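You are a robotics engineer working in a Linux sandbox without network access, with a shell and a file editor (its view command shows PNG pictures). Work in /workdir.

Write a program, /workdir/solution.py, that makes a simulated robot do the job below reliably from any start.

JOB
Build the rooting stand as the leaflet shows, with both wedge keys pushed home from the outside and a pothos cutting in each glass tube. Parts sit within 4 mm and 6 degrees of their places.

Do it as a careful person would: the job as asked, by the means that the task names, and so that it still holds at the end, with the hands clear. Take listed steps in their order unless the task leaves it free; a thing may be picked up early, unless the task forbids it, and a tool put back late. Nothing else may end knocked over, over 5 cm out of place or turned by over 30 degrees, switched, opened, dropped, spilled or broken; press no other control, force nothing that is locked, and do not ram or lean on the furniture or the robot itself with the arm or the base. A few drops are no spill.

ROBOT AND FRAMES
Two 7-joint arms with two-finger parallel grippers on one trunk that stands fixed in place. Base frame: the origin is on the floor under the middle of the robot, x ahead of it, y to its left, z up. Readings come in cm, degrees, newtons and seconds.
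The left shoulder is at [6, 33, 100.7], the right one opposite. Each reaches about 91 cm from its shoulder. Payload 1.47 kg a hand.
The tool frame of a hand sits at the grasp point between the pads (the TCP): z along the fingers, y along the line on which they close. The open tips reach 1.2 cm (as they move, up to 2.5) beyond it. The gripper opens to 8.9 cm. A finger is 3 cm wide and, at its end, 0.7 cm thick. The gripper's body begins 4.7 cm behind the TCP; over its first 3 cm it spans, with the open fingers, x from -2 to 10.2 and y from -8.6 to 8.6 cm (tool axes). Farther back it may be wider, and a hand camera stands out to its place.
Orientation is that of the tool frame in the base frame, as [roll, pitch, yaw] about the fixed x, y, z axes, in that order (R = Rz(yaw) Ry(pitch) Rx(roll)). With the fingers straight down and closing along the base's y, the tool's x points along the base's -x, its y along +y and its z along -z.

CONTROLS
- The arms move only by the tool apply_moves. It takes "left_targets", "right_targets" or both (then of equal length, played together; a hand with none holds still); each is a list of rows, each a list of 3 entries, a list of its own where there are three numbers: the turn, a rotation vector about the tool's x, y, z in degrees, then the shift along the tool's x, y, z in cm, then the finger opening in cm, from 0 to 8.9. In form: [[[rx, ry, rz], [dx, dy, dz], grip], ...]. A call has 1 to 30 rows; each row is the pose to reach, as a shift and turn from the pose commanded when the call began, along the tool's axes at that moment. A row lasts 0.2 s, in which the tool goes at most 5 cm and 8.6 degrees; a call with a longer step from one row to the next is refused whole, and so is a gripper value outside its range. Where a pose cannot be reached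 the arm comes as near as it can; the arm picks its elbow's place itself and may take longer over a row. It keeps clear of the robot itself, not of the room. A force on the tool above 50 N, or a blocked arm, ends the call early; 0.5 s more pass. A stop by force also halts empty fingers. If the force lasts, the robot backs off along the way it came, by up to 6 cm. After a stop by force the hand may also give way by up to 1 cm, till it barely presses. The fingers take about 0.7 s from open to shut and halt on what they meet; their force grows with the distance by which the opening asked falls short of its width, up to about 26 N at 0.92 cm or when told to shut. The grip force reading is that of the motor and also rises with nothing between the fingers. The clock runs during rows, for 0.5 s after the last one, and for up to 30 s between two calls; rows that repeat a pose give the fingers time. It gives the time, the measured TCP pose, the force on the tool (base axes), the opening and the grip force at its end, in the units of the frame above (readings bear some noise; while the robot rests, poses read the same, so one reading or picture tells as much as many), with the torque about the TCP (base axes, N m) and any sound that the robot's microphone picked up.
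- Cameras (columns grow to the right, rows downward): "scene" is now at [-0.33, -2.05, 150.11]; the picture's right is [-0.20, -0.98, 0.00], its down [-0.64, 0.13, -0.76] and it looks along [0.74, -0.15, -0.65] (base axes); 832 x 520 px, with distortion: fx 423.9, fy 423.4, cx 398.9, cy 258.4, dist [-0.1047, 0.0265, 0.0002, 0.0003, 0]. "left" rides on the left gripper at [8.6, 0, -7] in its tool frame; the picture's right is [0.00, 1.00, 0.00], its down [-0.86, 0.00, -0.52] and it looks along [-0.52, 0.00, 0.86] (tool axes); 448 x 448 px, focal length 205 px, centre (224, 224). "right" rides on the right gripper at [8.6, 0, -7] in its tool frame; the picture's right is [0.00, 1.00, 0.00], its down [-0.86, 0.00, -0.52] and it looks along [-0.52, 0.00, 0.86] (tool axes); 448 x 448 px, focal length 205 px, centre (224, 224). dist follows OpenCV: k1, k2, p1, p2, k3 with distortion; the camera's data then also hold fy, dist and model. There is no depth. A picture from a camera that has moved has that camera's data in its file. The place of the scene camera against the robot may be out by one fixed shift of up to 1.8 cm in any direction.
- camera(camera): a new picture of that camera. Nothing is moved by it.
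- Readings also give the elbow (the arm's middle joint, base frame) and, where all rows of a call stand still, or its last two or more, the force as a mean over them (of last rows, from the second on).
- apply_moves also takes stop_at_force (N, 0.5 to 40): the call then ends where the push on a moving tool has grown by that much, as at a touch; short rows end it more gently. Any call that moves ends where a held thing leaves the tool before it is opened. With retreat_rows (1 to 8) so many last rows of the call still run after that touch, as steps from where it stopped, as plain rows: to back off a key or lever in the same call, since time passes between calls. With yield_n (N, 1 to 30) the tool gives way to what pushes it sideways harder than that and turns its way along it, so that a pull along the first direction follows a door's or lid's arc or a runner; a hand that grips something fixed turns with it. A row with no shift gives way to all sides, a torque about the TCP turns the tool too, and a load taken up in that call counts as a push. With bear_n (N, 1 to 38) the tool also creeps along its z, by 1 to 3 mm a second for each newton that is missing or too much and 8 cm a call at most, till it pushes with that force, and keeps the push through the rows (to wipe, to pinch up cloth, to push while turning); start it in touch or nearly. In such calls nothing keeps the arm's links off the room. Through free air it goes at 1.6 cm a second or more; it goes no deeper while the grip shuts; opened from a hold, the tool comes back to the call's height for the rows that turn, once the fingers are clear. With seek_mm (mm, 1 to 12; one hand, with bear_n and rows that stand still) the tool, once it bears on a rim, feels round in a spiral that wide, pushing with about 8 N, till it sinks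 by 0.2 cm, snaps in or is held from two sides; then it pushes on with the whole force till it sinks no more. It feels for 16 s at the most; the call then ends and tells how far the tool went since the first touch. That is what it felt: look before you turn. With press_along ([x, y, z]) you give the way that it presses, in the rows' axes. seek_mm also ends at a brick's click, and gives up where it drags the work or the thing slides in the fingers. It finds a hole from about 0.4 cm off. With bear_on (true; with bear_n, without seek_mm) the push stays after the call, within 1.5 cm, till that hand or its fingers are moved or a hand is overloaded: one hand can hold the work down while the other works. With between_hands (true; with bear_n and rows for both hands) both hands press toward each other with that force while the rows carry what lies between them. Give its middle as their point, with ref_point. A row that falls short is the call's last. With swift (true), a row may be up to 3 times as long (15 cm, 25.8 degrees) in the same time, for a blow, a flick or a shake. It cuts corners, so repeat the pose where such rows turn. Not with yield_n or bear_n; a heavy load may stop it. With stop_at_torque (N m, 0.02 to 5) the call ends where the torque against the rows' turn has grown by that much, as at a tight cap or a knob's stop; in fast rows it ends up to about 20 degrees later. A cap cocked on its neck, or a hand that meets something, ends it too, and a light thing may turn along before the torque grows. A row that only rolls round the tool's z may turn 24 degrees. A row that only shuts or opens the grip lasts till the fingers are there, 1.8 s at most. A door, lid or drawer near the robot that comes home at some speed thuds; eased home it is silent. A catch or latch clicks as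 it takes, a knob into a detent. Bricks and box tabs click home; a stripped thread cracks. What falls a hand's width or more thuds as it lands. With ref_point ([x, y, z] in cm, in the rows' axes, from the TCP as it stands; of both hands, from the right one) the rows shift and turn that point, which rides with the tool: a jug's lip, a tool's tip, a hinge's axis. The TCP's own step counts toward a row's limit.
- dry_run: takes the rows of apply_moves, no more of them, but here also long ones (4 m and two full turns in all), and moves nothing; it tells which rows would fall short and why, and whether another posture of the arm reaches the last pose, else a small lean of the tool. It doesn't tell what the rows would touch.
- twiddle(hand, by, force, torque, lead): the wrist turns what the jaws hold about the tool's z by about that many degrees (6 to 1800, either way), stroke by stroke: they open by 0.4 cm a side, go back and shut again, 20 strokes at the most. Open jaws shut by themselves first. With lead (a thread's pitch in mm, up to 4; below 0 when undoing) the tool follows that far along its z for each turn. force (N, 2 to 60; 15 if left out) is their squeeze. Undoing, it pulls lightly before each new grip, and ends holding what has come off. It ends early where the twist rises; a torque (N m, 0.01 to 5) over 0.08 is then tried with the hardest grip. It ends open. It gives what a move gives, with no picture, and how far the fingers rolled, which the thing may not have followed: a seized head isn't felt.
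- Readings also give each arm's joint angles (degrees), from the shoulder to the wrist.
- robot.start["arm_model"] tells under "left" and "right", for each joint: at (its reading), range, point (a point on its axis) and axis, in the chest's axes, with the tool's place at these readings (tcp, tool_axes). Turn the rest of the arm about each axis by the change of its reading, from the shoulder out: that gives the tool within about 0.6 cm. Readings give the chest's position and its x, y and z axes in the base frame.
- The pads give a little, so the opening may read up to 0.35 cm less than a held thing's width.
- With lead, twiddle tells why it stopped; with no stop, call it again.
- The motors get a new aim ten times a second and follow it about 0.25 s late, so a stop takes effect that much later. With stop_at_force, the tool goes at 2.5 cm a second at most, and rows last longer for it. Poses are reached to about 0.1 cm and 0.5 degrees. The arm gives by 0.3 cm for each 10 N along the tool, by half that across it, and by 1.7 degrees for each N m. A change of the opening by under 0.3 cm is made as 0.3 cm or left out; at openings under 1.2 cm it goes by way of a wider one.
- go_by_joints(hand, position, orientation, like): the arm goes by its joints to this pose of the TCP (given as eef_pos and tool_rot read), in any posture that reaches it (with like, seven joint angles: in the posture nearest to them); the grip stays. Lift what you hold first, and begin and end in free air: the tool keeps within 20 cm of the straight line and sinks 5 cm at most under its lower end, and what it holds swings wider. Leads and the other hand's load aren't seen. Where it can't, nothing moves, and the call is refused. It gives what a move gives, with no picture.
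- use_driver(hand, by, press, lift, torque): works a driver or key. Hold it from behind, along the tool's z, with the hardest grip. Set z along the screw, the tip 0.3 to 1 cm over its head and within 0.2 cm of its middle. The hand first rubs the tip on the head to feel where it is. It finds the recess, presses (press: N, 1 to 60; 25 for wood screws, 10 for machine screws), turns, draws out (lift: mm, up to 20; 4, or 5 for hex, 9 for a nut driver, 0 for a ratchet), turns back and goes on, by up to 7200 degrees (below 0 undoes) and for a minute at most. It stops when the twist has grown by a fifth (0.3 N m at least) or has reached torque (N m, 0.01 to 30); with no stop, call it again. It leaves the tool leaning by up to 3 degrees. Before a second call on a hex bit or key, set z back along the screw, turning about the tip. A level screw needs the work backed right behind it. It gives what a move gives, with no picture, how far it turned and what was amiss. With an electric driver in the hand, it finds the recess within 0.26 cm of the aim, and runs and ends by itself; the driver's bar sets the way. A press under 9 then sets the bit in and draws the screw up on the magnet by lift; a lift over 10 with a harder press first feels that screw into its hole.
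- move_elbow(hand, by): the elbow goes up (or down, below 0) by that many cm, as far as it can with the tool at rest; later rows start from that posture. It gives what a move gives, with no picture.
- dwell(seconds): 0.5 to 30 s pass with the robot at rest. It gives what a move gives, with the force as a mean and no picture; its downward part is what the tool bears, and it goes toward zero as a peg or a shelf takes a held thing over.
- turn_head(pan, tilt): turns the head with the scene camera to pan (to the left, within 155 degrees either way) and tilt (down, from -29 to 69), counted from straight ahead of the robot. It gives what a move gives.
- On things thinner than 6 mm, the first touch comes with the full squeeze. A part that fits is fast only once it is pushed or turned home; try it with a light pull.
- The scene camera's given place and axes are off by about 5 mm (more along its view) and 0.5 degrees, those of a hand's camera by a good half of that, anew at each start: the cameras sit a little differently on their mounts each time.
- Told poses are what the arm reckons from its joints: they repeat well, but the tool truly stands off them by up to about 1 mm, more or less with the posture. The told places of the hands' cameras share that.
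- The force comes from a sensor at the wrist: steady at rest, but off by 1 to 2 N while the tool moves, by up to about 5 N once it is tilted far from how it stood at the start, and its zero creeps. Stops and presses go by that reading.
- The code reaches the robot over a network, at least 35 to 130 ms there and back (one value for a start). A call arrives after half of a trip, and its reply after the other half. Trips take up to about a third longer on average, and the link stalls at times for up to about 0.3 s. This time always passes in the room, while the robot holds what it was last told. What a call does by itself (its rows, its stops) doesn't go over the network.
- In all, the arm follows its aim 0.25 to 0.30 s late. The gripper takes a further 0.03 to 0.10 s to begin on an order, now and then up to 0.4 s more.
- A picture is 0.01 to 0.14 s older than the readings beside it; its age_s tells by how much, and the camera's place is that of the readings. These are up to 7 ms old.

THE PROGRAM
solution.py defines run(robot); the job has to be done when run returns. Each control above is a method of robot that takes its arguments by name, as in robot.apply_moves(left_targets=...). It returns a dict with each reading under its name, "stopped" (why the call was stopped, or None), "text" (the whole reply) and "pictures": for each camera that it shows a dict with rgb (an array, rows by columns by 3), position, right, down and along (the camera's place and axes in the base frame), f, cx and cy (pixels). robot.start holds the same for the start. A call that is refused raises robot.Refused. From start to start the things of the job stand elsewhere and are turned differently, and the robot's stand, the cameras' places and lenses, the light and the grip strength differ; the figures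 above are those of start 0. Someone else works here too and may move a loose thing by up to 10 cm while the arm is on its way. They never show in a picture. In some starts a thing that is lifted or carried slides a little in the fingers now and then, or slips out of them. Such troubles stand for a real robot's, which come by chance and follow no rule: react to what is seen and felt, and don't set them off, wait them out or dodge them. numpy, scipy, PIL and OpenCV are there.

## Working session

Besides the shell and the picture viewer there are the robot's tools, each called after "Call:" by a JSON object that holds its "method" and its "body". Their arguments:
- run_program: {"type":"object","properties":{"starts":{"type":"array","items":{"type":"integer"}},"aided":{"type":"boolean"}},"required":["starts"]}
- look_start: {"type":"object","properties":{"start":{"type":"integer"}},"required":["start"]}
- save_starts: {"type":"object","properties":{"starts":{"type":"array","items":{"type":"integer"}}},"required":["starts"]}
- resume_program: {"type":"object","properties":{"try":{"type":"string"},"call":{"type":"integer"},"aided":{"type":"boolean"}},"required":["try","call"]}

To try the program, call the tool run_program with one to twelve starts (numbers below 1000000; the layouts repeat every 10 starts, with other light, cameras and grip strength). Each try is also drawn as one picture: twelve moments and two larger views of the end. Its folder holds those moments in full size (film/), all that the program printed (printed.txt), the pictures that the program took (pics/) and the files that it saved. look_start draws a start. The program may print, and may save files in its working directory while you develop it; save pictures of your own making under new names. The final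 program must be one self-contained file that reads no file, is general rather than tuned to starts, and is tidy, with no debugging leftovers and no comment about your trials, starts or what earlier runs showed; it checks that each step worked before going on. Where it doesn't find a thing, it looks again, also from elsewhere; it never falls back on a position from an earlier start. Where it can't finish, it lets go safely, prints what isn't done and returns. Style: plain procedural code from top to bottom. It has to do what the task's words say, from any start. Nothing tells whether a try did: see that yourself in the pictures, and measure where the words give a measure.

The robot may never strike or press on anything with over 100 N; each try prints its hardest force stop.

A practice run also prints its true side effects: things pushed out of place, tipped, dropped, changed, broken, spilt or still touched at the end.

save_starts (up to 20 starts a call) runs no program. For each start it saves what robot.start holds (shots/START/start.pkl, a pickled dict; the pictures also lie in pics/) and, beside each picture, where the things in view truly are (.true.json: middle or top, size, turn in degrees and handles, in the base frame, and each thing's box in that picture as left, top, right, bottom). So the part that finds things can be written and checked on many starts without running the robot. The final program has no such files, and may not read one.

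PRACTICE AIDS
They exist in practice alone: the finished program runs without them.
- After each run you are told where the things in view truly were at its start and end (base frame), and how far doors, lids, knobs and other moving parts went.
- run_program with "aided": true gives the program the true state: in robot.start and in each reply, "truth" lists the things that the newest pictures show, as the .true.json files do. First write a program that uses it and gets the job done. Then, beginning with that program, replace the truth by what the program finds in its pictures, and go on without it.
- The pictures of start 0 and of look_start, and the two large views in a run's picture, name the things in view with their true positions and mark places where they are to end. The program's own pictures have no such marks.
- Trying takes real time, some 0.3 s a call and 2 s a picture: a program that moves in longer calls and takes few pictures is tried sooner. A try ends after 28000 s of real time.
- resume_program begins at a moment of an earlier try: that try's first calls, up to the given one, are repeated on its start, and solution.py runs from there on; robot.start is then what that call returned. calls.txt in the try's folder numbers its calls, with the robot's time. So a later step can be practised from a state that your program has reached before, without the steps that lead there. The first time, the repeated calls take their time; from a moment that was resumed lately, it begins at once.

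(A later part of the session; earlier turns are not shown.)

```bash
cd /workdir && cat src/c_vision.py src/d_motion.py
```

```text
# ---------------------------------------------------------------- pictures

EDGE_NOISE = 0.5                                            # pixels
WOBBLE = np.array([0.03, 0.03, 0.03, 0.06, 0.06, 0.06])     # of a reading of the tool's pose
MOUNT_SLACK = np.array([0.2, 0.2, 0.4, 0.3, 0.3, 0.3])   # of a camera on its hand


def tool_pose(hand):
    R = Rotation.from_euler("xyz", S["last"][hand + "_tool_rot"], degrees=True).as_matrix()
    return frame(S["last"][hand + "_eef_pos"], R)


def opening(hand):
    return S["last"][hand + "_grip_width"]


def picture(hand):
    """A picture from a hand's camera, with the state of both hands and of what they hold."""
    shot = S["robot"].camera(camera=hand)["pictures"][hand]
    return dict(hand=hand, image=shot["rgb"].astype(np.float32), f=shot["f"], wobble=np.zeros(6),
                centre=np.array([shot["cx"], shot["cy"]]) - 0.5,
                tool={h: tool_pose(h) for h in HANDS}, width={h: opening(h) for h in HANDS})


def camera_pose(view):
    return nudged(view["tool"][view["hand"]] @ S["camera"][view["hand"]], S["mount"][view["hand"]] + view["wobble"])


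def to_pixels(view, local):
    return local[..., :2] / np.maximum(local[..., 2:], 0.5) * view["f"] + view["centre"]


def project(view, points):
    return to_pixels(view, apply(inverse(camera_pose(view)), points))


def sample(image, pixels, outside=0.0):
    grid = pixels.astype(np.float32).reshape(len(pixels), -1, 2)
    values = cv2.remap(image, grid, None, cv2.INTER_LINEAR, borderValue=outside)
    return values.reshape(pixels.shape[:-1] + image.shape[2:])


def pose_in(view, thing):
    """The pose of a thing in the base frame at the time of a picture."""
    if thing["hand"] is None:
        return thing["T"]
    tool, camera = view["tool"][thing["hand"]], S["camera"][thing["hand"]]
    if thing["hand"] == view["hand"]:
        tool = nudged(tool @ camera, view["wobble"]) @ inverse(camera)
    return tool @ thing["T"]


def blocked(solid, T, points, eye):
    """Which of the points a prism with pose T hides from the eye."""
    into = inverse(T @ frame(R=solid["axes"]))
    start = apply(into, points)
    way = apply(into, eye) - start + 1e-9
    a, b = (solid["low"] - start) / way, (solid["high"] - start) / way
    near, far = np.maximum(np.minimum(a, b).max(1), 0), np.minimum(np.maximum(a, b).min(1), 1)
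    hit = near < far
    if hit.any() and solid["mask"] is not None:
        t = near[hit, None] + (far - near)[hit, None] * np.linspace(0.01, 0.99, 16)
        cell = np.round((start[hit, None, :2] + t[..., None] * way[hit, None, :2] - solid["low"][:2]) / CELL)
        cell = np.clip(cell.astype(int), 0, np.array(solid["mask"].shape[::-1]) - 1)
        hit[hit] = solid["mask"][cell[..., 1], cell[..., 0]].any(1)
    return hit


def tip_reach(width):
    """How far the finger tips reach beyond the TCP at an opening."""
    return float(np.interp(width, (0, 1.5, 3, 4.5, 6, 7.5, 8.9), (2.5, 2.53, 2.48, 2.35, 2.1, 1.72, 1.2)))


def hand_boxes(width, grow=0.0):
    """Boxes (low, high) round the fingers, their links and the gripper's body, in the tool frame."""
    tip, half = tip_reach(width), width / 2
    sides = [((-1.6, half, tip - 1.2), (1.6, half + 0.75, tip)),
             ((-1.6, half, tip - 4.2), (1.6, half + 1.15, tip - 1.2)),
             ((-1.6, half + 0.3, tip - 6.0), (1.6, half + 2.4, tip - 3.4)),
             ((-1.6, half + 0.3, -8.5), (1.6, half + 4.2, tip - 5.2))]
    boxes = sides + [((a[0], -b[1], a[2]), (b[0], -a[1], b[2])) for a, b in sides]
    boxes += [((-3.2, -5.6, -16), (3.2, 5.6, -7.3)), ((-6.5, -2.5, -17), (-3, 2.5, -9.5)),
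              ((-5.0, -5.0, -32), (5.0, 5.0, -16))]
    return [(np.array(a) - grow, np.array(b) + grow) for a, b in boxes]


def hidden_by_hands(view, points, pixels, grow=0.15):
    height, width = view["image"].shape[:2]
    hidden = (pixels < 4).any(1) | (pixels > (width - 5, height - 5)).any(1)
    hidden |= pixels[:, 1] > 372 + 55 * np.clip((abs(pixels[:, 0] - 224) - 130) / 94, 0, 1) ** 2
    eye = camera_pose(view)[:3, 3]
    for hand in HANDS:
        for low, high in hand_boxes(view["width"][hand], grow):
            hidden |= blocked(dict(low=low, high=high, axes=np.eye(3), mask=None), view["tool"][hand], points, eye)
    return hidden


def leafy(view, pixels):
    """Which of the pixels lie on or beside a leaf."""
    if "leaves" not in view:
        red, green, blue = cv2.GaussianBlur(view["image"], (0, 0), 1.0).transpose(2, 0, 1)
        view["leaves"] = cv2.dilate(np.float32(green > 1.25 * np.maximum(red, blue) + 4), np.ones((5, 5)))
    return sample(view["leaves"], pixels) > 0.5


def visible_edges(view, thing):
    """The edge points of a thing that should show in a picture: place and direction in its own frame, and weight."""
    T, camera = pose_in(view, thing), camera_pose(view)
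    eye, edges = apply(inverse(T), camera[:3, 3]), thing["shape"]["edges"]
    if thing["shape"]["barrel"]:
        radius, z0, z1 = thing["shape"]["barrel"]
        spread = np.degrees(np.arccos(min(1, radius / np.hypot(eye[0], eye[1]))))
        for side in (-1, 1):
            R = turn((0, 0, heading(eye) + side * spread))
            edges = np.vstack([edges] + [[[R @ (radius, 0, z), UP, R @ (1, 0.1, 0), R @ (1, -0.1, 0), 0 * UP]]
                                         for z in np.arange(z0, z1, 0.3)])
    point, way, face_a, face_b, twin = edges.transpose(1, 0, 2)
    sight = unit(eye - point)
    a, b = (face_a * sight).sum(1), (face_b * sight).sum(1)
    outline = (a > 0) != (b > 0)
    pixel, normal = edge_geometry(view, thing, point, way)[1:3]
    apart = abs(((project(view, apply(T, point + twin)) - pixel) * normal).sum(1)) + 9 * ~twin.any(1)
    keep = (outline | ((np.minimum(a, b) > 0) & (apart > 3))) & (abs((way * sight).sum(1)) < 0.95)
    world = apply(T, point + 0.06 * (face_a + face_b))
    local = apply(inverse(camera), world)
    keep &= (local[:, 2] > 2) & ~leafy(view, pixel)
    keep[keep] = ~hidden_by_hands(view, world[keep], to_pixels(view, local[keep]))
    for other in THINGS.values():
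        for solid in other["shape"]["prisms"] * bool(keep.any()):
            keep[keep] = ~blocked(solid, pose_in(view, other), world[keep], camera[:3, 3])
    return point[keep], way[keep], np.where(outline[keep], 1.0, 0.5)


def edge_geometry(view, thing, point, way):
    """Edge points in the camera's frame, their pixels, the edges' normals there, and pixels along these per cm."""
    M = inverse(camera_pose(view)) @ pose_in(view, thing)
    local = apply(M, point)
    pixel = to_pixels(view, local)
    along = unit(to_pixels(view, apply(M, point + 0.01 * way)) - pixel)
    normal = np.c_[-along[:, 1], along[:, 0]]
    slope = np.stack([((to_pixels(view, local + 0.01 * e) - pixel) * normal).sum(1) * 100 for e in np.eye(3)], 1)
    return local, pixel, normal, slope


def nearest_edges(view, pixel, normal, reach):
    """For each pixel, how far along its normal the picture's edge lies, and how strong that edge is."""
    s = np.arange(-reach - 2.5, reach + 2.51, 0.5)
    along = np.c_[normal[:, 1], -normal[:, 0]]
    line = pixel[:, None] + s[:, None] * normal[:, None]
    profile = sum(sample(view["image"], line + k * along[:, None]) for k in (-1, 0, 1)) / 3
    rise = (profile[:, 4:] - profile[:, :-4] + 1.5 * (profile[:, 3:-1] - profile[:, 1:-3])) / 3.5
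    strength = np.sqrt((rise ** 2).sum(2) / 3 + 2 * rise.var(2))
    left, middle, right = strength[:, :-2], strength[:, 1:-1], strength[:, 2:]
    s = s[3:-3]
    merit = np.where((middle >= left) & (middle > right), np.sqrt(middle) * np.exp(-(s / reach) ** 2), 0)
    best, rows = merit.argmax(1), np.arange(len(pixel))
    left, middle, right = left[rows, best], middle[rows, best], right[rows, best]
    offset = s[best] + 0.25 * np.clip((left - right) / (left - 2 * middle + right - 1e-6), -1, 1)
    contrast = 100 * middle / (profile[rows, best + 3].mean(1) + 40)
    return offset, np.where(merit[rows, best] > 0, contrast, 0)


def lever(slope, arm):
    """Change of pixel distances with a shift (cm) and a turn (degrees), for points at the given arms."""
    return np.c_[slope, np.radians(np.cross(arm, slope))]


def fit(views, slacks, reaches=(3, 2, 1.5, 1.5), mounts=False):
    """Moves the named things, each within its slack, till their edges lie on the edges in the pictures.

    What sits on a thing moves with it. With mounts, the cameras' places on the hands are found as well.
    Each thing gets a "match": the share of its edge points that lie on an edge in the pictures.
    """
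    names = list(slacks)
    members = [(i, t) for i, name in enumerate(names) for t in family(name)]
    start = [THINGS[name]["T"].copy() for name in names]
    slack = np.concatenate(list(slacks.values()) + [WOBBLE * (len(views) > 1)] * len(views) + [MOUNT_SLACK * mounts] * 2)
    slack += 1e-5
    x = np.concatenate([np.zeros(6 * (len(names) + len(views)))] + [S["mount"][h] * mounts for h in HANDS])
    for view in views:
        view["wobble"] = np.zeros(6)
    for round_, reach in enumerate(reaches):
        if round_ in (0, 2):
            seen = [(j, i, k, *visible_edges(view, t)) for j, view in enumerate(views) for k, (i, t) in enumerate(members)]
        rows = [np.zeros((0, len(x) + 3))]
        for j, i, k, point, way, trust in (entry for entry in seen if len(entry[3]) > 2):
            view, thing = views[j], members[k][1]
            local, pixel, normal, slope = edge_geometry(view, thing, point, way)
            offset, contrast = nearest_edges(view, pixel, normal, reach)
            into = inverse(pose_in(view, THINGS[names[i]])) @ camera_pose(view)
            J = np.zeros((len(point), len(x) // 6, 6))
            J[:, i] = lever(slope @ into[:3, :3].T, apply(into, local) - THINGS[names[i]].get("pivot", 0))
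            J[:, len(names) + j] = -lever(slope, local) * (thing["hand"] != view["hand"])
            J[:, HANDS.index(view["hand"]) - 2] = -lever(slope, local)
            weight = trust * np.clip((contrast - 1.5) / 4, 0, 1)
            rows.append(np.c_[J.reshape(len(point), -1), offset, weight, np.full(len(point), k)])
        rows = np.vstack(rows)
        J, (offset, weight, owner) = rows[:, :-3], rows[:, -3:].T
        step = np.zeros(len(x))
        for scale in reach * np.array([0.8, 0.5, 0.3, 0.25]):
            w = weight / (1 + ((offset - J @ step) / scale) ** 2) ** 2 / EDGE_NOISE ** 2
            step = np.linalg.solve(J.T @ (J * w[:, None]) + np.diag(slack ** -2.0), J.T @ (w * offset) - x / slack ** 2)
        x += step
        blocks = x.reshape(-1, 6).copy()
        for i, name in enumerate(names):
            put(name, nudged(start[i], blocks[i], THINGS[name].get("pivot", (0, 0, 0))))
        for j, view in enumerate(views):
            view["wobble"] = blocks[len(names) + j]
        if mounts:
            S["mount"] = dict(zip(HANDS, blocks[-2:]))
    good = (abs(offset - J @ step) < 0.7) & (weight > 0.1)
    for k, (_, thing) in enumerate(members):
        thing["count"] = int((owner == k).sum())
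        thing["match"] = float(good[owner == k].sum() / max(thing["count"], 1))


def match(name):
    """How well a thing, with all that sits on it, lay on the edges in the last fit."""
    things = family(name)
    return sum(t["match"] * t["count"] for t in things) / (sum(t["count"] for t in things) + 5)


# ---------------------------------------------------------------- searching the table

GRID = np.stack(np.meshgrid(np.arange(44, 90, 0.25), np.arange(-46, 48, 0.25), indexing="ij"), -1)
KERNEL = np.stack(np.meshgrid(*[np.arange(-70, 71) / 4] * 2, indexing="ij"), -1)
FOUND = 0.45                                            # the least match of a thing that counts as found
LYING = np.array([1.0, 1.0, 0.03, 0.05, 0.05, 6.0])     # the slack of a thing that rests on the table


def on_plane(view, image, z):
    """A picture as it falls on a level plane over the table, and where the plane shows in it."""
    points = np.c_[GRID.reshape(-1, 2), np.full(GRID.size // 2, z)]
    pixels = project(view, points)
    few = np.s_[::4, ::4]
    shown = ~hidden_by_hands(view, points.reshape(*GRID.shape[:2], 3)[few].reshape(-1, 3),
                             pixels.reshape(GRID.shape)[few].reshape(-1, 2), 0.4)
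    shown = shown.reshape(GRID[few].shape[:2]).repeat(4, 0).repeat(4, 1)
    return sample(image, pixels.reshape(GRID.shape)), shown


def tint(view):
    """For each pixel, from 0 to 1, how surely its colour is not the table's."""
    if "tint" not in view:
        light = np.log(cv2.GaussianBlur(view["image"], (0, 0), 0.8) + 6)
        table, shown = on_plane(view, light, S["table"])
        table = table[shown & (table[..., 2] > np.median(table[shown][:, 2]))]
        hue = np.linalg.norm(np.diff(light - np.median(table - table[:, :1], 0), axis=2), axis=2)
        dark = np.median(table[:, 1]) - light[..., 1]
        view["tint"] = np.clip(np.maximum((hue - 0.035) / 0.05, (dark - 0.85) / 0.2), 0, 1).astype(np.float32)
    return view["tint"]


def cover(views, height):
    """For each picture, a map of where something is at a height over the table; masked where it is hidden."""
    maps, shown = zip(*[on_plane(view, tint(view), S["table"] + height) for view in views])
    return np.ma.array(maps, mask=~np.array(shown))


def footprint(name, points, margin):
    """Which points of the table a thing stands over, with a margin."""
    local, form = apply(inverse(pose(name)), np.dstack([points, 0 * points[..., 0] + S["table"]])), THINGS[name]["shape"]
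    return ((local > form["low"] - margin) & (local < form["high"] + margin))[..., :2].all(-1)


def candidates(views, form, taken, count):
    """The poses on the table at which a patch of the shape's size stands out best."""
    covered = cover(views, form["level"]).mean(0).filled(0.5).astype(np.float32)
    yaws = np.arange(0, 180, 180 / min(90, round(form["high"][0] * 8)))
    scores = []
    for yaw in yaws:
        beyond = (abs(KERNEL @ turn((0, 0, yaw))[:2, :2]) - form["high"][:2]).max(-1)
        inside, band = (beyond < 0) & (beyond > -0.9), (beyond > 0.3) & (beyond < 1.3)
        scores.append(cv2.filter2D(covered, -1, (inside / inside.sum() - band / band.sum()).astype(np.float32)))
    best, yaw = np.max(scores, 0), yaws[np.argmax(scores, 0)]
    for name in taken:
        best[footprint(name, GRID, 0.3)] = -1
    poses = []
    for _ in range(count):
        cell = np.unravel_index(best.argmax(), best.shape)
        if best[cell] > 0.25:
            poses.append(flat(*GRID[cell], S["table"], yaw[cell]))
        best[np.linalg.norm(GRID - GRID[cell], axis=-1) < 2.0] = -1
    return poses


def search(views, name, taken):
    """Looks for a thing all over the table, away from the things that are taken. Tells whether it was found."""
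    thing, trials = THINGS[name], []
    before = thing["T"]
    for T in candidates(views, thing["shape"], taken, 4):
        for half_turn in (0, 180)[:1 + name.startswith("key")]:
            put(name, flat(*T[:3, 3], along(T, heading(before[:3, 0])) + half_turn))
            fit(views, {name: LYING}, (5, 3, 2, 1.5))
            trials.append((match(name), thing["T"]))
    score, T = max(trials, key=lambda trial: trial[0], default=(0, before))
    put(name, T if score > FOUND else before)
    S['trials'] = sorted([round(t[0], 2) for t in trials])[::-1]  # DEBUG
    return score > FOUND


# ---------------------------------------------------------------- arms

SHOULDER = {"left": np.array([6.0, 33.0, 100.7]), "right": np.array([6.0, -33.0, 100.7])}
ARM = 64.0      # from the shoulder to the wrist, with a little in reserve
CAMERA_BOXES = [((6.5, -2.5, -11.5), (11.5, 2.5, -5.5)), ((3.0, -1.5, -17.0), (11.5, 1.5, -9.0))]


def arm_chain(hand, angles):
    """The tool's pose, and a point on each joint's axis, for seven joint angles."""
    model, chest = S["robot"].start["arm_model"][hand], np.array(S["robot"].start["chest position"])
    T, points = frame(chest), []
    for point, axis, angle, at in zip(model["point"], model["axis"], angles, model["at"]):
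        points.append(apply(T, point))
        R = turn(unit(axis) * (angle - at))
        T = T @ frame(point - R @ point, R)
    return T @ frame(model["tcp"], np.array(model["tool_axes"]).T), np.array(points)


def stretch(hand, T):
    """How far the wrist has to be from the shoulder at least, for a pose of the tool."""
    shoulder = apply(inverse(T), SHOULDER[hand])
    return float(np.hypot(np.hypot(shoulder[0], shoulder[1]) - 7.6, shoulder[2] + 24.7))


def posture(hand, T):
    """Joint angles for a pose, with the elbow up and the joints well inside their ranges."""
    limits = np.array(S["robot"].start["arm_model"][hand]["range"])

    def misfit(q):
        reached, points = arm_chain(hand, q)
        error = inverse(T) @ reached
        return np.r_[error[:3, 3], 20 * cv2.Rodrigues(error[:3, :3])[0].ravel(),
                     0.002 * q[2], 0.001 * q[4], 0.0005 * q[6], 0.004 * (132 - points[3, 2])]

    trials = [least_squares(misfit, [10, 20, 0, 100, j5, 30, j7], bounds=(limits[:, 0] + 8, limits[:, 1] - 8),
                            max_nfev=40) for j5, j7 in ((0, 0), (50, -80), (-50, 80))]
    return [float(q) for q in min(trials, key=lambda trial: trial.cost).x]


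def force(hand):
    return np.array(S["last"][hand + "_ft_force"])


def torque(hand):
    return np.array(S["last"][hand + "_ft_torque"])


def note(hand, reply, aim):
    """Keeps the readings, and the pose that the arm was last told, which its next rows count from."""
    S["last"] = reply
    error = inverse(tool_pose(hand)) @ aim
    slack = 0.3 + 0.03 * np.linalg.norm(force(hand))
    reached = np.linalg.norm(error[:3, 3]) < slack and np.linalg.norm(turn_of(error[:3, :3])) < 5 * slack
    S["aim"][hand] = aim if reached and not reply["stopped"] else tool_pose(hand)
    return reply["stopped"] or ("fell short" if np.linalg.norm(error[:3, 3]) > 0.9 else None)


def azimuth_of(T):
    return wrap(heading(T[:3, 1]) + 90)


def between(a, b, step):
    """Poses on the straight way from one pose to another, close enough for rows. The hand swings by way of the front."""
    swing = azimuth_of(b) - azimuth_of(a)
    swing = wrap(swing) if abs(swing) > 300 else swing
    shift, spin = b[:3, 3] - a[:3, 3], turn_of(a[:3, :3].T @ turn(-swing * UP) @ b[:3, :3])
    count = int(max(1, np.ceil(np.linalg.norm(shift) / step), np.ceil((np.linalg.norm(spin) + abs(swing)) / 7)))
    return [frame(a[:3, 3] + shift * t, turn(swing * t * UP) @ a[:3, :3] @ turn(spin * t))
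            for t in np.arange(1, count + 1) / count]


def move(hand, *goals, step=2.5, **options):
    """Takes the tool through the poses on straight lines. Gives the reason if it was stopped."""
    path = [T for a, b in zip((S["aim"][hand],) + goals, goals) for T in between(a, b, step)]
    for first in range(0, len(path), 30):
        part = path[first:first + 30]
        steps = [inverse(S["aim"][hand]) @ T for T in part]
        rows = [[turn_of(T[:3, :3]).tolist(), T[:3, 3].tolist(), S["grip"][hand]] for T in steps]
        stopped = note(hand, S["robot"].apply_moves(**{hand + "_targets": rows}, **options), part[-1])
        if stopped:
            return stopped
    return None


def travel(hand, goal):
    """Goes to a pose in free air by the joints, which also brings the arm into a good posture."""
    try:
        reply = S["robot"].go_by_joints(hand=hand, position=goal[:3, 3].tolist(), like=posture(hand, goal),
                                        orientation=Rotation.from_matrix(goal[:3, :3]).as_euler("xyz", True).tolist())
    except S["robot"].Refused:
        return move(hand, goal)
    return note(hand, reply, goal)


def grip(hand, width):
    S["grip"][hand] = float(np.clip(width, 0, FULL_OPEN))
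    rows = [[[0, 0, 0], [0, 0, 0], S["grip"][hand]]]
    note(hand, S["robot"].apply_moves(**{hand + "_targets": rows}), S["aim"][hand])
    return opening(hand)


def viewpoint(hand, target, distance, azimuth, tilt=31.0):
    """The tool pose at which the hand's camera looks at a point from a distance."""
    R, camera = tool_axes(azimuth, tilt), S["camera"][hand]
    return frame(np.asarray(target, float) - R @ (camera[:3, 3] + distance * camera[:3, 2]), R)


# ---------------------------------------------------------------- keeping clear

def cloud(*left_out):
    """Points on all the things that stand on the table."""
    return np.vstack([[(0, 0, -100.0)]] + [apply(t["T"], t["shape"]["points"]) for t in THINGS.values()
                                           if t["hand"] is None and t["name"] not in left_out])


def box_gap(points, low, high):
    return float(np.linalg.norm(np.maximum(np.maximum(low - points, points - high), 0), axis=1).min())


def hand_gap(T, width, points):
    """How near the hand comes to the points. The finger tips, which are placed exactly, count as a little smaller."""
    local = apply(inverse(T), points)
    local = np.vstack([local[np.linalg.norm(local - (0, 0, -10), axis=1) < 25], (99, 0, 0)])
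    gaps = [box_gap(local, np.array(low), np.array(high)) for low, high in hand_boxes(width) + CAMERA_BOXES]
    corners = [apply(T, (x, y, z))[2] - S["table"] for x, z in ((-6.5, -9.5), (11.5, -5.5), (-5, -32)) for y in (-3, 3)]
    return min(gaps + corners)


def load_gap(T, name, points):
    """How near a held thing comes to the points, for a pose of the tool."""
    form = THINGS[name]["shape"]
    return box_gap(apply(inverse(T @ THINGS[name]["T"]), points), form["low"], form["high"])


def ceiling():
    return cloud()[:, 2].max()


def go(hand, goal):
    """Takes the empty hand up, over everything, and down to a pose."""
    now, level = S["aim"][hand], max(ceiling(), S["table"] + 15) + 9
    points, width = cloud(), opening(hand)
    if np.linalg.norm(now[:3, 3] - goal[:3, 3]) < 12 and angle_between(now[:3, 0], goal[:3, 0]) < 35:
        if min(hand_gap(T, width, points) for T in between(now, goal, 1.5)) > 1.0:
            return move(hand, goal)
    if now[2, 3] < level - 1:
        move(hand, raised(hand, now, level))
    over = raised(hand, goal, level)
    return travel(hand, over) or (over is not goal and move(hand, goal)) or None


def raised(hand, T, level):
    """A pose brought up to a level, and drawn in towards the shoulder as far as the arm's reach needs."""
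    if T[2, 3] > level - 1:
        return T
    T = shifted(T, UP * (level - T[2, 3]))
    inwards = unit((SHOULDER[hand] - T[:3, 3]) * (1, 1, 0))
    return shifted(T, inwards * 1.1 * max(0, stretch(hand, T) - ARM + 0.5))


def begin(robot):
    S.clear()
    THINGS.clear()
    S.update(robot=robot, last=robot.start, table=74.0, mount={h: np.zeros(6) for h in HANDS}, camera={})
    S["aim"] = {h: tool_pose(h) for h in HANDS}
    S["grip"] = {h: min(opening(h), FULL_OPEN) for h in HANDS}
    for hand in HANDS:
        shot = robot.start["pictures"][hand]
        u, _, v = np.linalg.svd(np.c_[shot["right"], shot["down"], shot["along"]])
        S["camera"][hand] = inverse(tool_pose(hand)) @ frame(shot["position"], u @ v)
```

```bash
cd /workdir && cat src/e_find.py src/f_handle.py
```

```text
# ---------------------------------------------------------------- finding the things

LOOKOUTS = {"left": [((58, 28), 32, 0), ((63, 6), 33, -15), ((68, 26), 31, 35)],
            "right": [((57, -30), 34, 0), ((66, -20), 34, 15), ((62, -2), 33, 65)]}
SEEN_BY = {"base": "left", "wide rail": "left", "long rail": "left", "block": "left",
           "tube holder": "right", "cutting holder": "right", "key 1": "left", "key 2": "left"}
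RESTING = np.array([0.3, 0.3, 0.06, 0.03, 0.03, 1.5])       # slack of a thing on the table whose place is known
SEATED = np.array([0.05, 0.05, 0.04, 0.4, 0.4, 1.0])        # and of a part that sits in another


def other(hand):
    return HANDS[hand == "left"]


def held_by(hand):
    return next((name for name, thing in THINGS.items() if thing["hand"] == hand), None)


def park(hand):
    """Takes a hand, with what it may hold, to its own side."""
    place = np.array([47, 36 * np.sign(SHOULDER[hand][1]), S["table"] + 29])
    if held_by(hand):
        carry(held_by(hand), frame(place, S["aim"][hand][:3, :3]) @ THINGS[held_by(hand)]["T"])
    else:
        go(hand, frame(place, tool_axes(0, 31)))


def make_room(hand):
    """Gets the other hand out of the way."""
    x, y = S["aim"][other(hand)][:2, 3]
    if x > 58 or y * np.sign(SHOULDER[hand][1]) > -27:
        park(other(hand))


def overview(hand, aside=0.0):
    """Pictures of the hand's half of the table from above."""
    make_room(hand)
    grip(hand, FULL_OPEN)
    views = []
    for (x, y), distance, azimuth in LOOKOUTS[hand]:
        go(hand, viewpoint(hand, (x - aside, y + aside, S["table"] + 1), distance, azimuth + 4 * aside))
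        views.append(picture(hand))
    return views


def roots():
    return [name for name, thing in THINGS.items() if thing["on"] is None and thing["hand"] is None]


def enter(name):
    """Enters a thing that is still to be found, with what it holds."""
    nowhere = flat(0, 0, -100, 0 if "holder" in name else 90)
    add(name, nowhere)
    contents = {"block": ("upright", (-2.8, 2.8), 0.3), "tube holder": ("tube", RACK_HOLES, 0.6),
                "cutting holder": ("cutting", RACK_HOLES, 7.4)}
    if name in contents:
        kind, places, z = contents[name]
        for k, x in enumerate(places):
            add(f"{kind} {k + 1}", nowhere @ flat(x, 0, z, 0), name)


def survey():
    """Finds all the things, the height of the table and the cameras' places on the hands."""
    for hand in HANDS:
        move(hand, raised(hand, S["aim"][hand], S["table"] + 29))
    park("left")
    views = {hand: overview(hand) for hand in HANDS[::-1]}
    for name, hand in SEEN_BY.items():
        taken = roots()
        enter(name)
        if not search(views[hand], name, taken):
            find_again(name)
    close = []
    for azimuth, tilt in ((-70, 31), (10, 55)):
        go("left", viewpoint("left", apply(pose("base"), (0, 0, 1)) - (3, 0, 0), 24, azimuth, tilt))
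        close.append(picture("left"))
    afloat = RESTING + (0, 0, 0.5, 0, 0, 0)
    fit(views["left"] + views["right"] + close, {name: afloat for name in roots()}, mounts=True)
    S["table"] = float(np.mean([pose(name)[2, 3] for name in ("base", "wide rail", "long rail")]))
    for name in roots():
        put(name, flat(*pose(name)[:2, 3], S["table"], heading(pose(name)[:3, 0])))
    fit(views["left"] + views["right"] + close, {name: RESTING for name in roots()}, mounts=True)
    S["bare"] = cover(views["left"] + views["right"] + close, 0).min(0).filled(1) < 0.5
    S["bare"] |= np.any([footprint(name, GRID, 1.0) for name in roots()], 0)
    S["bare"] = cv2.medianBlur(np.uint8(S["bare"]), 7) > 0


def find_again(name):
    """Searches the table for a thing that is not where it was, from one set of places after another."""
    first = SEEN_BY.get(name, "left")
    for hand, aside in ((first, 0), (other(first), 0), (first, 4), (other(first), 4)):
        if not held_by(hand) and search(overview(hand, aside), name, [n for n in roots() if n != name]):
            return
    raise Trouble(f"the {name} was not found")


def root(name):
    return root(THINGS[name]["on"]) if THINGS[name]["on"] else name


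def grounded(name, T):
    """A pose of a thing, raised or lowered till it rests on the table."""
    return shifted(T, (S["table"] - apply(T, THINGS[name]["shape"]["points"])[:, 2].min()) * UP)


def still_there(name, views):
    """Tells whether a thing shows where it was or close by, and makes its pose more exact."""
    bottom = root(name)
    before, trials = grounded(bottom, pose(bottom)), []
    for reach, count in ((0, 1), (0.6, 6), (1.3, 10)):
        for angle in np.arange(count) * 360 / count:
            put(bottom, shifted(before, reach * turn(angle * UP)[:, 0]))
            fit(views, {bottom: RESTING}, (4, 3, 2, 1.5))
            trials.append((match(bottom) - 0.06 * (reach > 0), pose(bottom)))
        score, T = max(trials, key=lambda trial: trial[0])
        if score > 0.68:
            break
    put(bottom, T if score > 0.5 else before)
    fit(views, {bottom: 0 * RESTING}, (1.5,))
    dbg('   there?', name, '%.2f %.2f' % (score, match(name)), THINGS[name]['count'], len(trials), (T[:3, 3] - before[:3, 3]).round(2), '%.2f' % wrap(heading(T[:3, 0]) - heading(before[:3, 0])))  # DEBUG
    return score > 0.5

# ---------------------------------------------------------------- taking and carrying

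def fingers_at(point, azimuth, tilt, width, edge=-1.5):
    """The tool pose that has a point of the fingers' end at a place: their lower corner, or another by its x."""
    R = tool_axes(azimuth, tilt)
    return frame(np.asarray(point, float) - R @ (edge, 0, tip_reach(width)), R)


def option(hand, T, width, gape, cost, squeeze=0.0, back=7.0):
    """A way to take a thing: its width between the fingers, their opening before, and what they are told to shut to."""
    return dict(hand=hand, T=T, width=width, gape=gape, cost=cost, squeeze=squeeze, back=back)


def drawn_back(T, by):
    return T @ frame((0, 0, -by))


def best_option(name, options, goals=()):
    """The way to take a thing that keeps the hand clear and within reach, there and at the thing's later poses."""
    points, best, chosen = cloud(name), -np.inf, None
    for way in sorted(options, key=lambda way: way["cost"]):
        if 1.2 - way["cost"] <= best:
            break
        later = [goal @ inverse(pose(name)) @ way["T"] for goal in goals]
        poses = [way["T"], drawn_back(way["T"], 3), drawn_back(way["T"], way["back"])] + later
        lifted = shifted(way["T"], max(T[2, 3] - way["T"][2, 3] + 2 for T in later + poses[:1]) * UP)
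        over = max(stretch(way["hand"], T) for T in poses + [lifted]) - ARM
        if over < 0.6 and all(abs(azimuth_of(T)) < 135 for T in poses):
            gap = min(hand_gap(T, way["gape"], points) for T in poses)
            worth = min(gap, 1.2) - way["cost"] - max(0, over + 1) / 2
            if gap > 0.05 and worth > best:
                best, chosen = worth, way
    if chosen: dbg('   option', name, chosen['hand'], 'az %.0f tilt %.0f worth %.2f cost %.2f' % (azimuth_of(chosen['T']), np.degrees(np.arcsin(chosen['T'][2, 0])), best, chosen['cost']))  # DEBUG
    return chosen


def approach(name, options, goals=lambda: ()):
    """Brings the open fingers round a thing, looking on the way whether it is still there."""
    for _ in range(5):
        way = best_option(name, options(name), goals())
        if way is None:
            raise Trouble(f"the {name} cannot be reached")
        hand, hold = way["hand"], inverse(pose(name)) @ way["T"]
        make_room(hand)
        go(hand, drawn_back(way["T"], way["back"]))
        if not still_there(name, [picture(hand)]):
            find_again(root(name))
            continue
        grip(hand, way["gape"])
        T = pose(name) @ hold
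        if not (move(hand, drawn_back(T, 3)) or move(hand, T, stop_at_force=5)) and still_there(name, [picture(hand)]):
            if np.linalg.norm((pose(name) @ hold - tool_pose(hand))[:3, 3]) < 0.4:
                return way, hold
        move(hand, drawn_back(T, way["back"]))
    raise Trouble(f"the fingers could not be brought to the {name}")


def take(name, options, goals=lambda: (), rise=2.5):
    """Grips a thing, lifts it and sees that it has come along."""
    if THINGS[name]["hand"]:
        return
    way, hold = approach(name, options, goals)
    hand, thing = way["hand"], THINGS[name]
    error = inverse(pose(name) @ hold) @ tool_pose(hand)
    if abs(grip(hand, way["squeeze"]) - way["width"] + 0.05) > 0.3:
        grip(hand, way["gape"])
        move(hand, drawn_back(S["aim"][hand], way["back"]))
        raise Trouble(f"the {name} is not between the fingers")
    error = frame(error[:3, 3] * (1, 0, 1), turn(turn_of(error[:3, :3]) * (0, 1, 0)))
    thing.update(origin=(thing["on"], pose(name)), hand=hand, on=None, T=inverse(hold @ error), way=way,
                 pivot=apply(hold, (-0.5, 0, tip_reach(way["width"]) - 1)))
    bring(name, shifted(pose(name), rise * UP), step=1.0)
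    measure_held(name, [picture(hand)])
    on, origin = thing["origin"]
    if pose(name)[2, 3] < origin[2, 3] + rise - 0.45:
        bring(name, shifted(origin, -0.1 * UP), step=0.15, stop_at_force=2.5)
        let_go(name, on)
        put(name, origin)
        raise Trouble(f"the {name} slid in the fingers and was put back")


def tool_for(name, goal):
    return goal @ inverse(THINGS[name]["T"])


def bring(name, *goals, **options):
    """Moves a held thing through poses of its own. Gives the reason if it was stopped."""
    thing = THINGS[name]
    stopped = move(thing["hand"], *[tool_for(name, goal) for goal in goals], **options)
    if opening(thing["hand"]) < thing["way"]["width"] - 0.45 or "left the tool" in (stopped or ""):
        let_go(name)
        thing["lost"] = True
        raise Trouble(f"the {name} slipped out of the fingers")
    return stopped


def carry(name, goal):
    """Takes the held thing to a pose, at the least height that clears everything."""
    hand, points = THINGS[name]["hand"], cloud()
    start = S["aim"][hand] @ THINGS[name]["T"]
    for level in np.arange(max(start[2, 3], goal[2, 3]), S["table"] + 30, 1.0):
        a, b = (shifted(T, (level - T[2, 3]) * UP) for T in (start, goal))
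        path = between(tool_for(name, a), tool_for(name, b), 1.5)[1:-1]
        if all(hand_gap(T, opening(hand), points) > 0.9 and load_gap(T, name, points) > 1.3 for T in path):
            break
    if bring(name, a, b, goal, step=2.0):
        raise Trouble(f"the {name} could not be carried to its place")


def measure_held(name, views):
    """Finds how a held thing lies between the fingers: it may have slid down along the pads or turned on them."""
    thing, trials = THINGS[name], []
    before, across = thing["T"], abs(thing["T"][1, :3]) > 0.7
    down = -tool_pose(thing["hand"])[2, :3]
    for slide, swing in [(0, 0.15)] + [(slide, 2.0) for slide in np.arange(0, 3.1, 0.5)]:
        thing["T"] = shifted(before, slide * down)
        fit(views, {name: np.r_[np.where(across, 0.06, 0.2), np.where(across, swing, 0.15)]}, (4, 3, 2, 1.5))
        trials.append((match(name) - (0.05 + 3 / (thing["count"] + 5)) * (swing > 1) - 0.02 * (slide > 0), thing["T"]))
    score, thing["T"] = max(trials, key=lambda trial: trial[0])
    d = inverse(before) @ thing["T"]; dbg('   held', name, _f([t[0] for t in trials]), thing['count'], _f(apply(d, thing['pivot']) - thing['pivot']), _f(turn_of(d[:3, :3])))  # DEBUG
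    return score


def let_go(name, on=None):
    """Opens the fingers and draws them back the way they came."""
    thing = THINGS[name]
    hand, way = thing["hand"], thing["way"]
    thing.update(T=pose(name), hand=None, on=on, pivot=(0, 0, 0))
    grip(hand, way["gape"])
    move(hand, drawn_back(S["aim"][hand], way["back"]), step=1.5)
    return hand


def set_down(name, goal):
    """Carries the held thing to a place on the table and leaves it there."""
    hand = THINGS[name]["hand"]
    carry(name, shifted(goal, 2.0 * UP))
    measure_held(name, [picture(hand)])
    bring(name, shifted(goal, 0.6 * UP))
    bring(name, shifted(goal, -0.1 * UP), step=0.15, stop_at_force=2.5)
    let_go(name)
    put(name, flat(*pose(name)[:2, 3], S["table"], heading(pose(name)[:3, 0])))
    if not still_there(name, [picture(hand)]):
        find_again(name)


# ---------------------------------------------------------------- ways to take the parts

def rail_by_middle(name):
    T, width = pose(name), 2 * THINGS[name]["shape"]["high"][1]
    options = []
    for hand, towards in (("left", -90), ("right", 90)):
        azimuth = along(T, towards)
        for tilt, off in product((10, 15, 20, 25, 30), (0, 1, 2)):
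            point = T[:3, 3] + 0.2 * UP - turn(azimuth * UP)[:, 0] * (off + np.interp(tilt, (10, 30), (1.3, 0.4)))
            options.append(option(hand, fingers_at(point, azimuth, tilt, width), width, width + 0.7,
                                  0.15 * off + 0.01 * tilt + 0.2 * (hand == "right")))
    return options


def rail_by_end(name):
    """One finger goes into the slot and the other onto the end face, for a rail that lies far out."""
    T, end = pose(name), THINGS[name]["shape"]["high"][0]
    width, options = end - SLOT - 0.65, []
    azimuth = along(T, -90) + 90
    for (hand, side), (tilt, depth) in product(zip(HANDS, (1, -1)), ((45, 1.05), (37, 1.0), (30, 0.95), (22, 0.8))):
        middle = depth / np.tan(np.radians(2 * tilt))
        point = apply(flat(*T[:3, 3], azimuth), (-middle, side * (end - width / 2), RAIL - depth))
        options.append(option(hand, fingers_at(point, azimuth, tilt, width), width, width + 0.6,
                              1.1 - depth + 0.3 * (hand == "right")))
    return options


def upright_by_top(name):
    T = pose(name)
    point, azimuth = apply(T, (0, 0, UPRIGHT_TOP - 4.5)), along(T, -90) + 90
    return [option("left", fingers_at(point, azimuth, tilt, 1.2, 0.0), 1.2, 3.0, 0.01 * tilt, back=8.5)
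            for tilt in range(10, 60, 5)]


def key_by_head(name, hands=HANDS):
    """The fingers pinch the head's sides, best so that the tongue stays free; the camera may be over either end."""
    T, options = pose(name), []
    hands = [hand for hand in hands if abs(T[1, 3] - SHOULDER[hand][1]) < 48]
    for hand, side, lean, off in product(hands, (1, -1), (0, 7, 14, 21, 30, -12, -24, -36), (1.05, 0.2, -0.6)):
        height = 0.3 + 1.5 * abs(np.sin(np.radians(lean)))
        point = apply(T, (1.2 + off - (1.3 - height) * np.tan(np.radians(lean)), 0, height))
        grasp = fingers_at(point, heading(-side * T[:3, 0]), side * lean, 1.2, 0.0)
        options.append(option(hand, grasp, 1.2, 2.6, 0.01 * abs(lean) + 0.15 * (side < 0) + 0.3 * (1.05 - off)))
    return options


def round_by_side(name, z, width, squeeze, tilts):
    """The fingers' lower corner is beside the axis, at a height on the thing."""
    point, azimuth = apply(pose(name), (0, 0, z)), along(pose(name), 0)
    return [option("right", fingers_at(point, azimuth, tilt, width), width, width + 0.8, 0.01 * abs(tilt - tilts[0]), squeeze)
            for tilt in tilts]


# ---------------------------------------------------------------- making room

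def free_place(name, near, pull, yaws=range(-102, -77, 3)):
    """The roomiest pose for a thing on the table in front of the base, drawn towards a point; or None."""
    taken = np.any([footprint(n, GRID, 0.1) for n in roots() if n != name], 0)
    to_things, to_edge = (cv2.distanceTransform(np.uint8(m), cv2.DIST_L2, 5) / 4 for m in (~taken, S["bare"]))
    half, (best, place) = THINGS[name]["shape"]["high"][:2], (-np.inf, None)
    for yaw in yaws:
        local = KERNEL @ turn((0, 0, yaw))[:2, :2]
        body, fingers = (abs(local) < half).all(-1), (abs(local + (0.5, 0)) < half + (0.5, 1.35)).all(-1)
        room = np.minimum(cv2.erode(to_things, np.uint8(fingers)), cv2.erode(to_edge, np.uint8(body), borderValue=0))
        merit = np.minimum(room, 2.0) - pull * np.linalg.norm(GRID - near, axis=-1)
        merit[(room < 0.35) | (GRID[..., 0] > min(pose("base")[0, 3], 68))] = -np.inf
        cell = np.unravel_index(merit.argmax(), merit.shape)
        if merit[cell] > best:
            best, place = merit[cell], flat(*GRID[cell], S["table"], yaw)
    return place


def turned_like(name, place):
    """A rail's place, turned end for end if that is nearer to how it lies."""
    return flat(*place[:3, 3], along(place, heading(pose(name)[:3, 0])))


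def moves_for_long_rail():
    """The fewest moves of things on the table that end with the long rail in front of the base."""
    y = pose("base")[1, 3]
    back, front, last = ("wide rail", (100, y), 2.0), ("wide rail", (0, y), 2.0), ("long rail", (54, y + 2), 0.03)
    keys = [(f"key {k}", (54, 42), 0.3) for k in (1, 2)]
    before = {name: pose(name) for name in roots()}
    for plan in ([last], [back, last], [front, last], keys + [last], keys + [back, last], keys + [front, last]):
        moves = []
        for name, near, pull in plan:
            place = free_place(name, near, pull)
            if place is not None:
                moves.append((name, turned_like(name, place)))
                put(*moves[-1])
        for name, T in before.items():
            put(name, T)
        if len(moves) == len(plan):
            return moves
    raise Trouble("there is no room to bring the long rail within reach")
```

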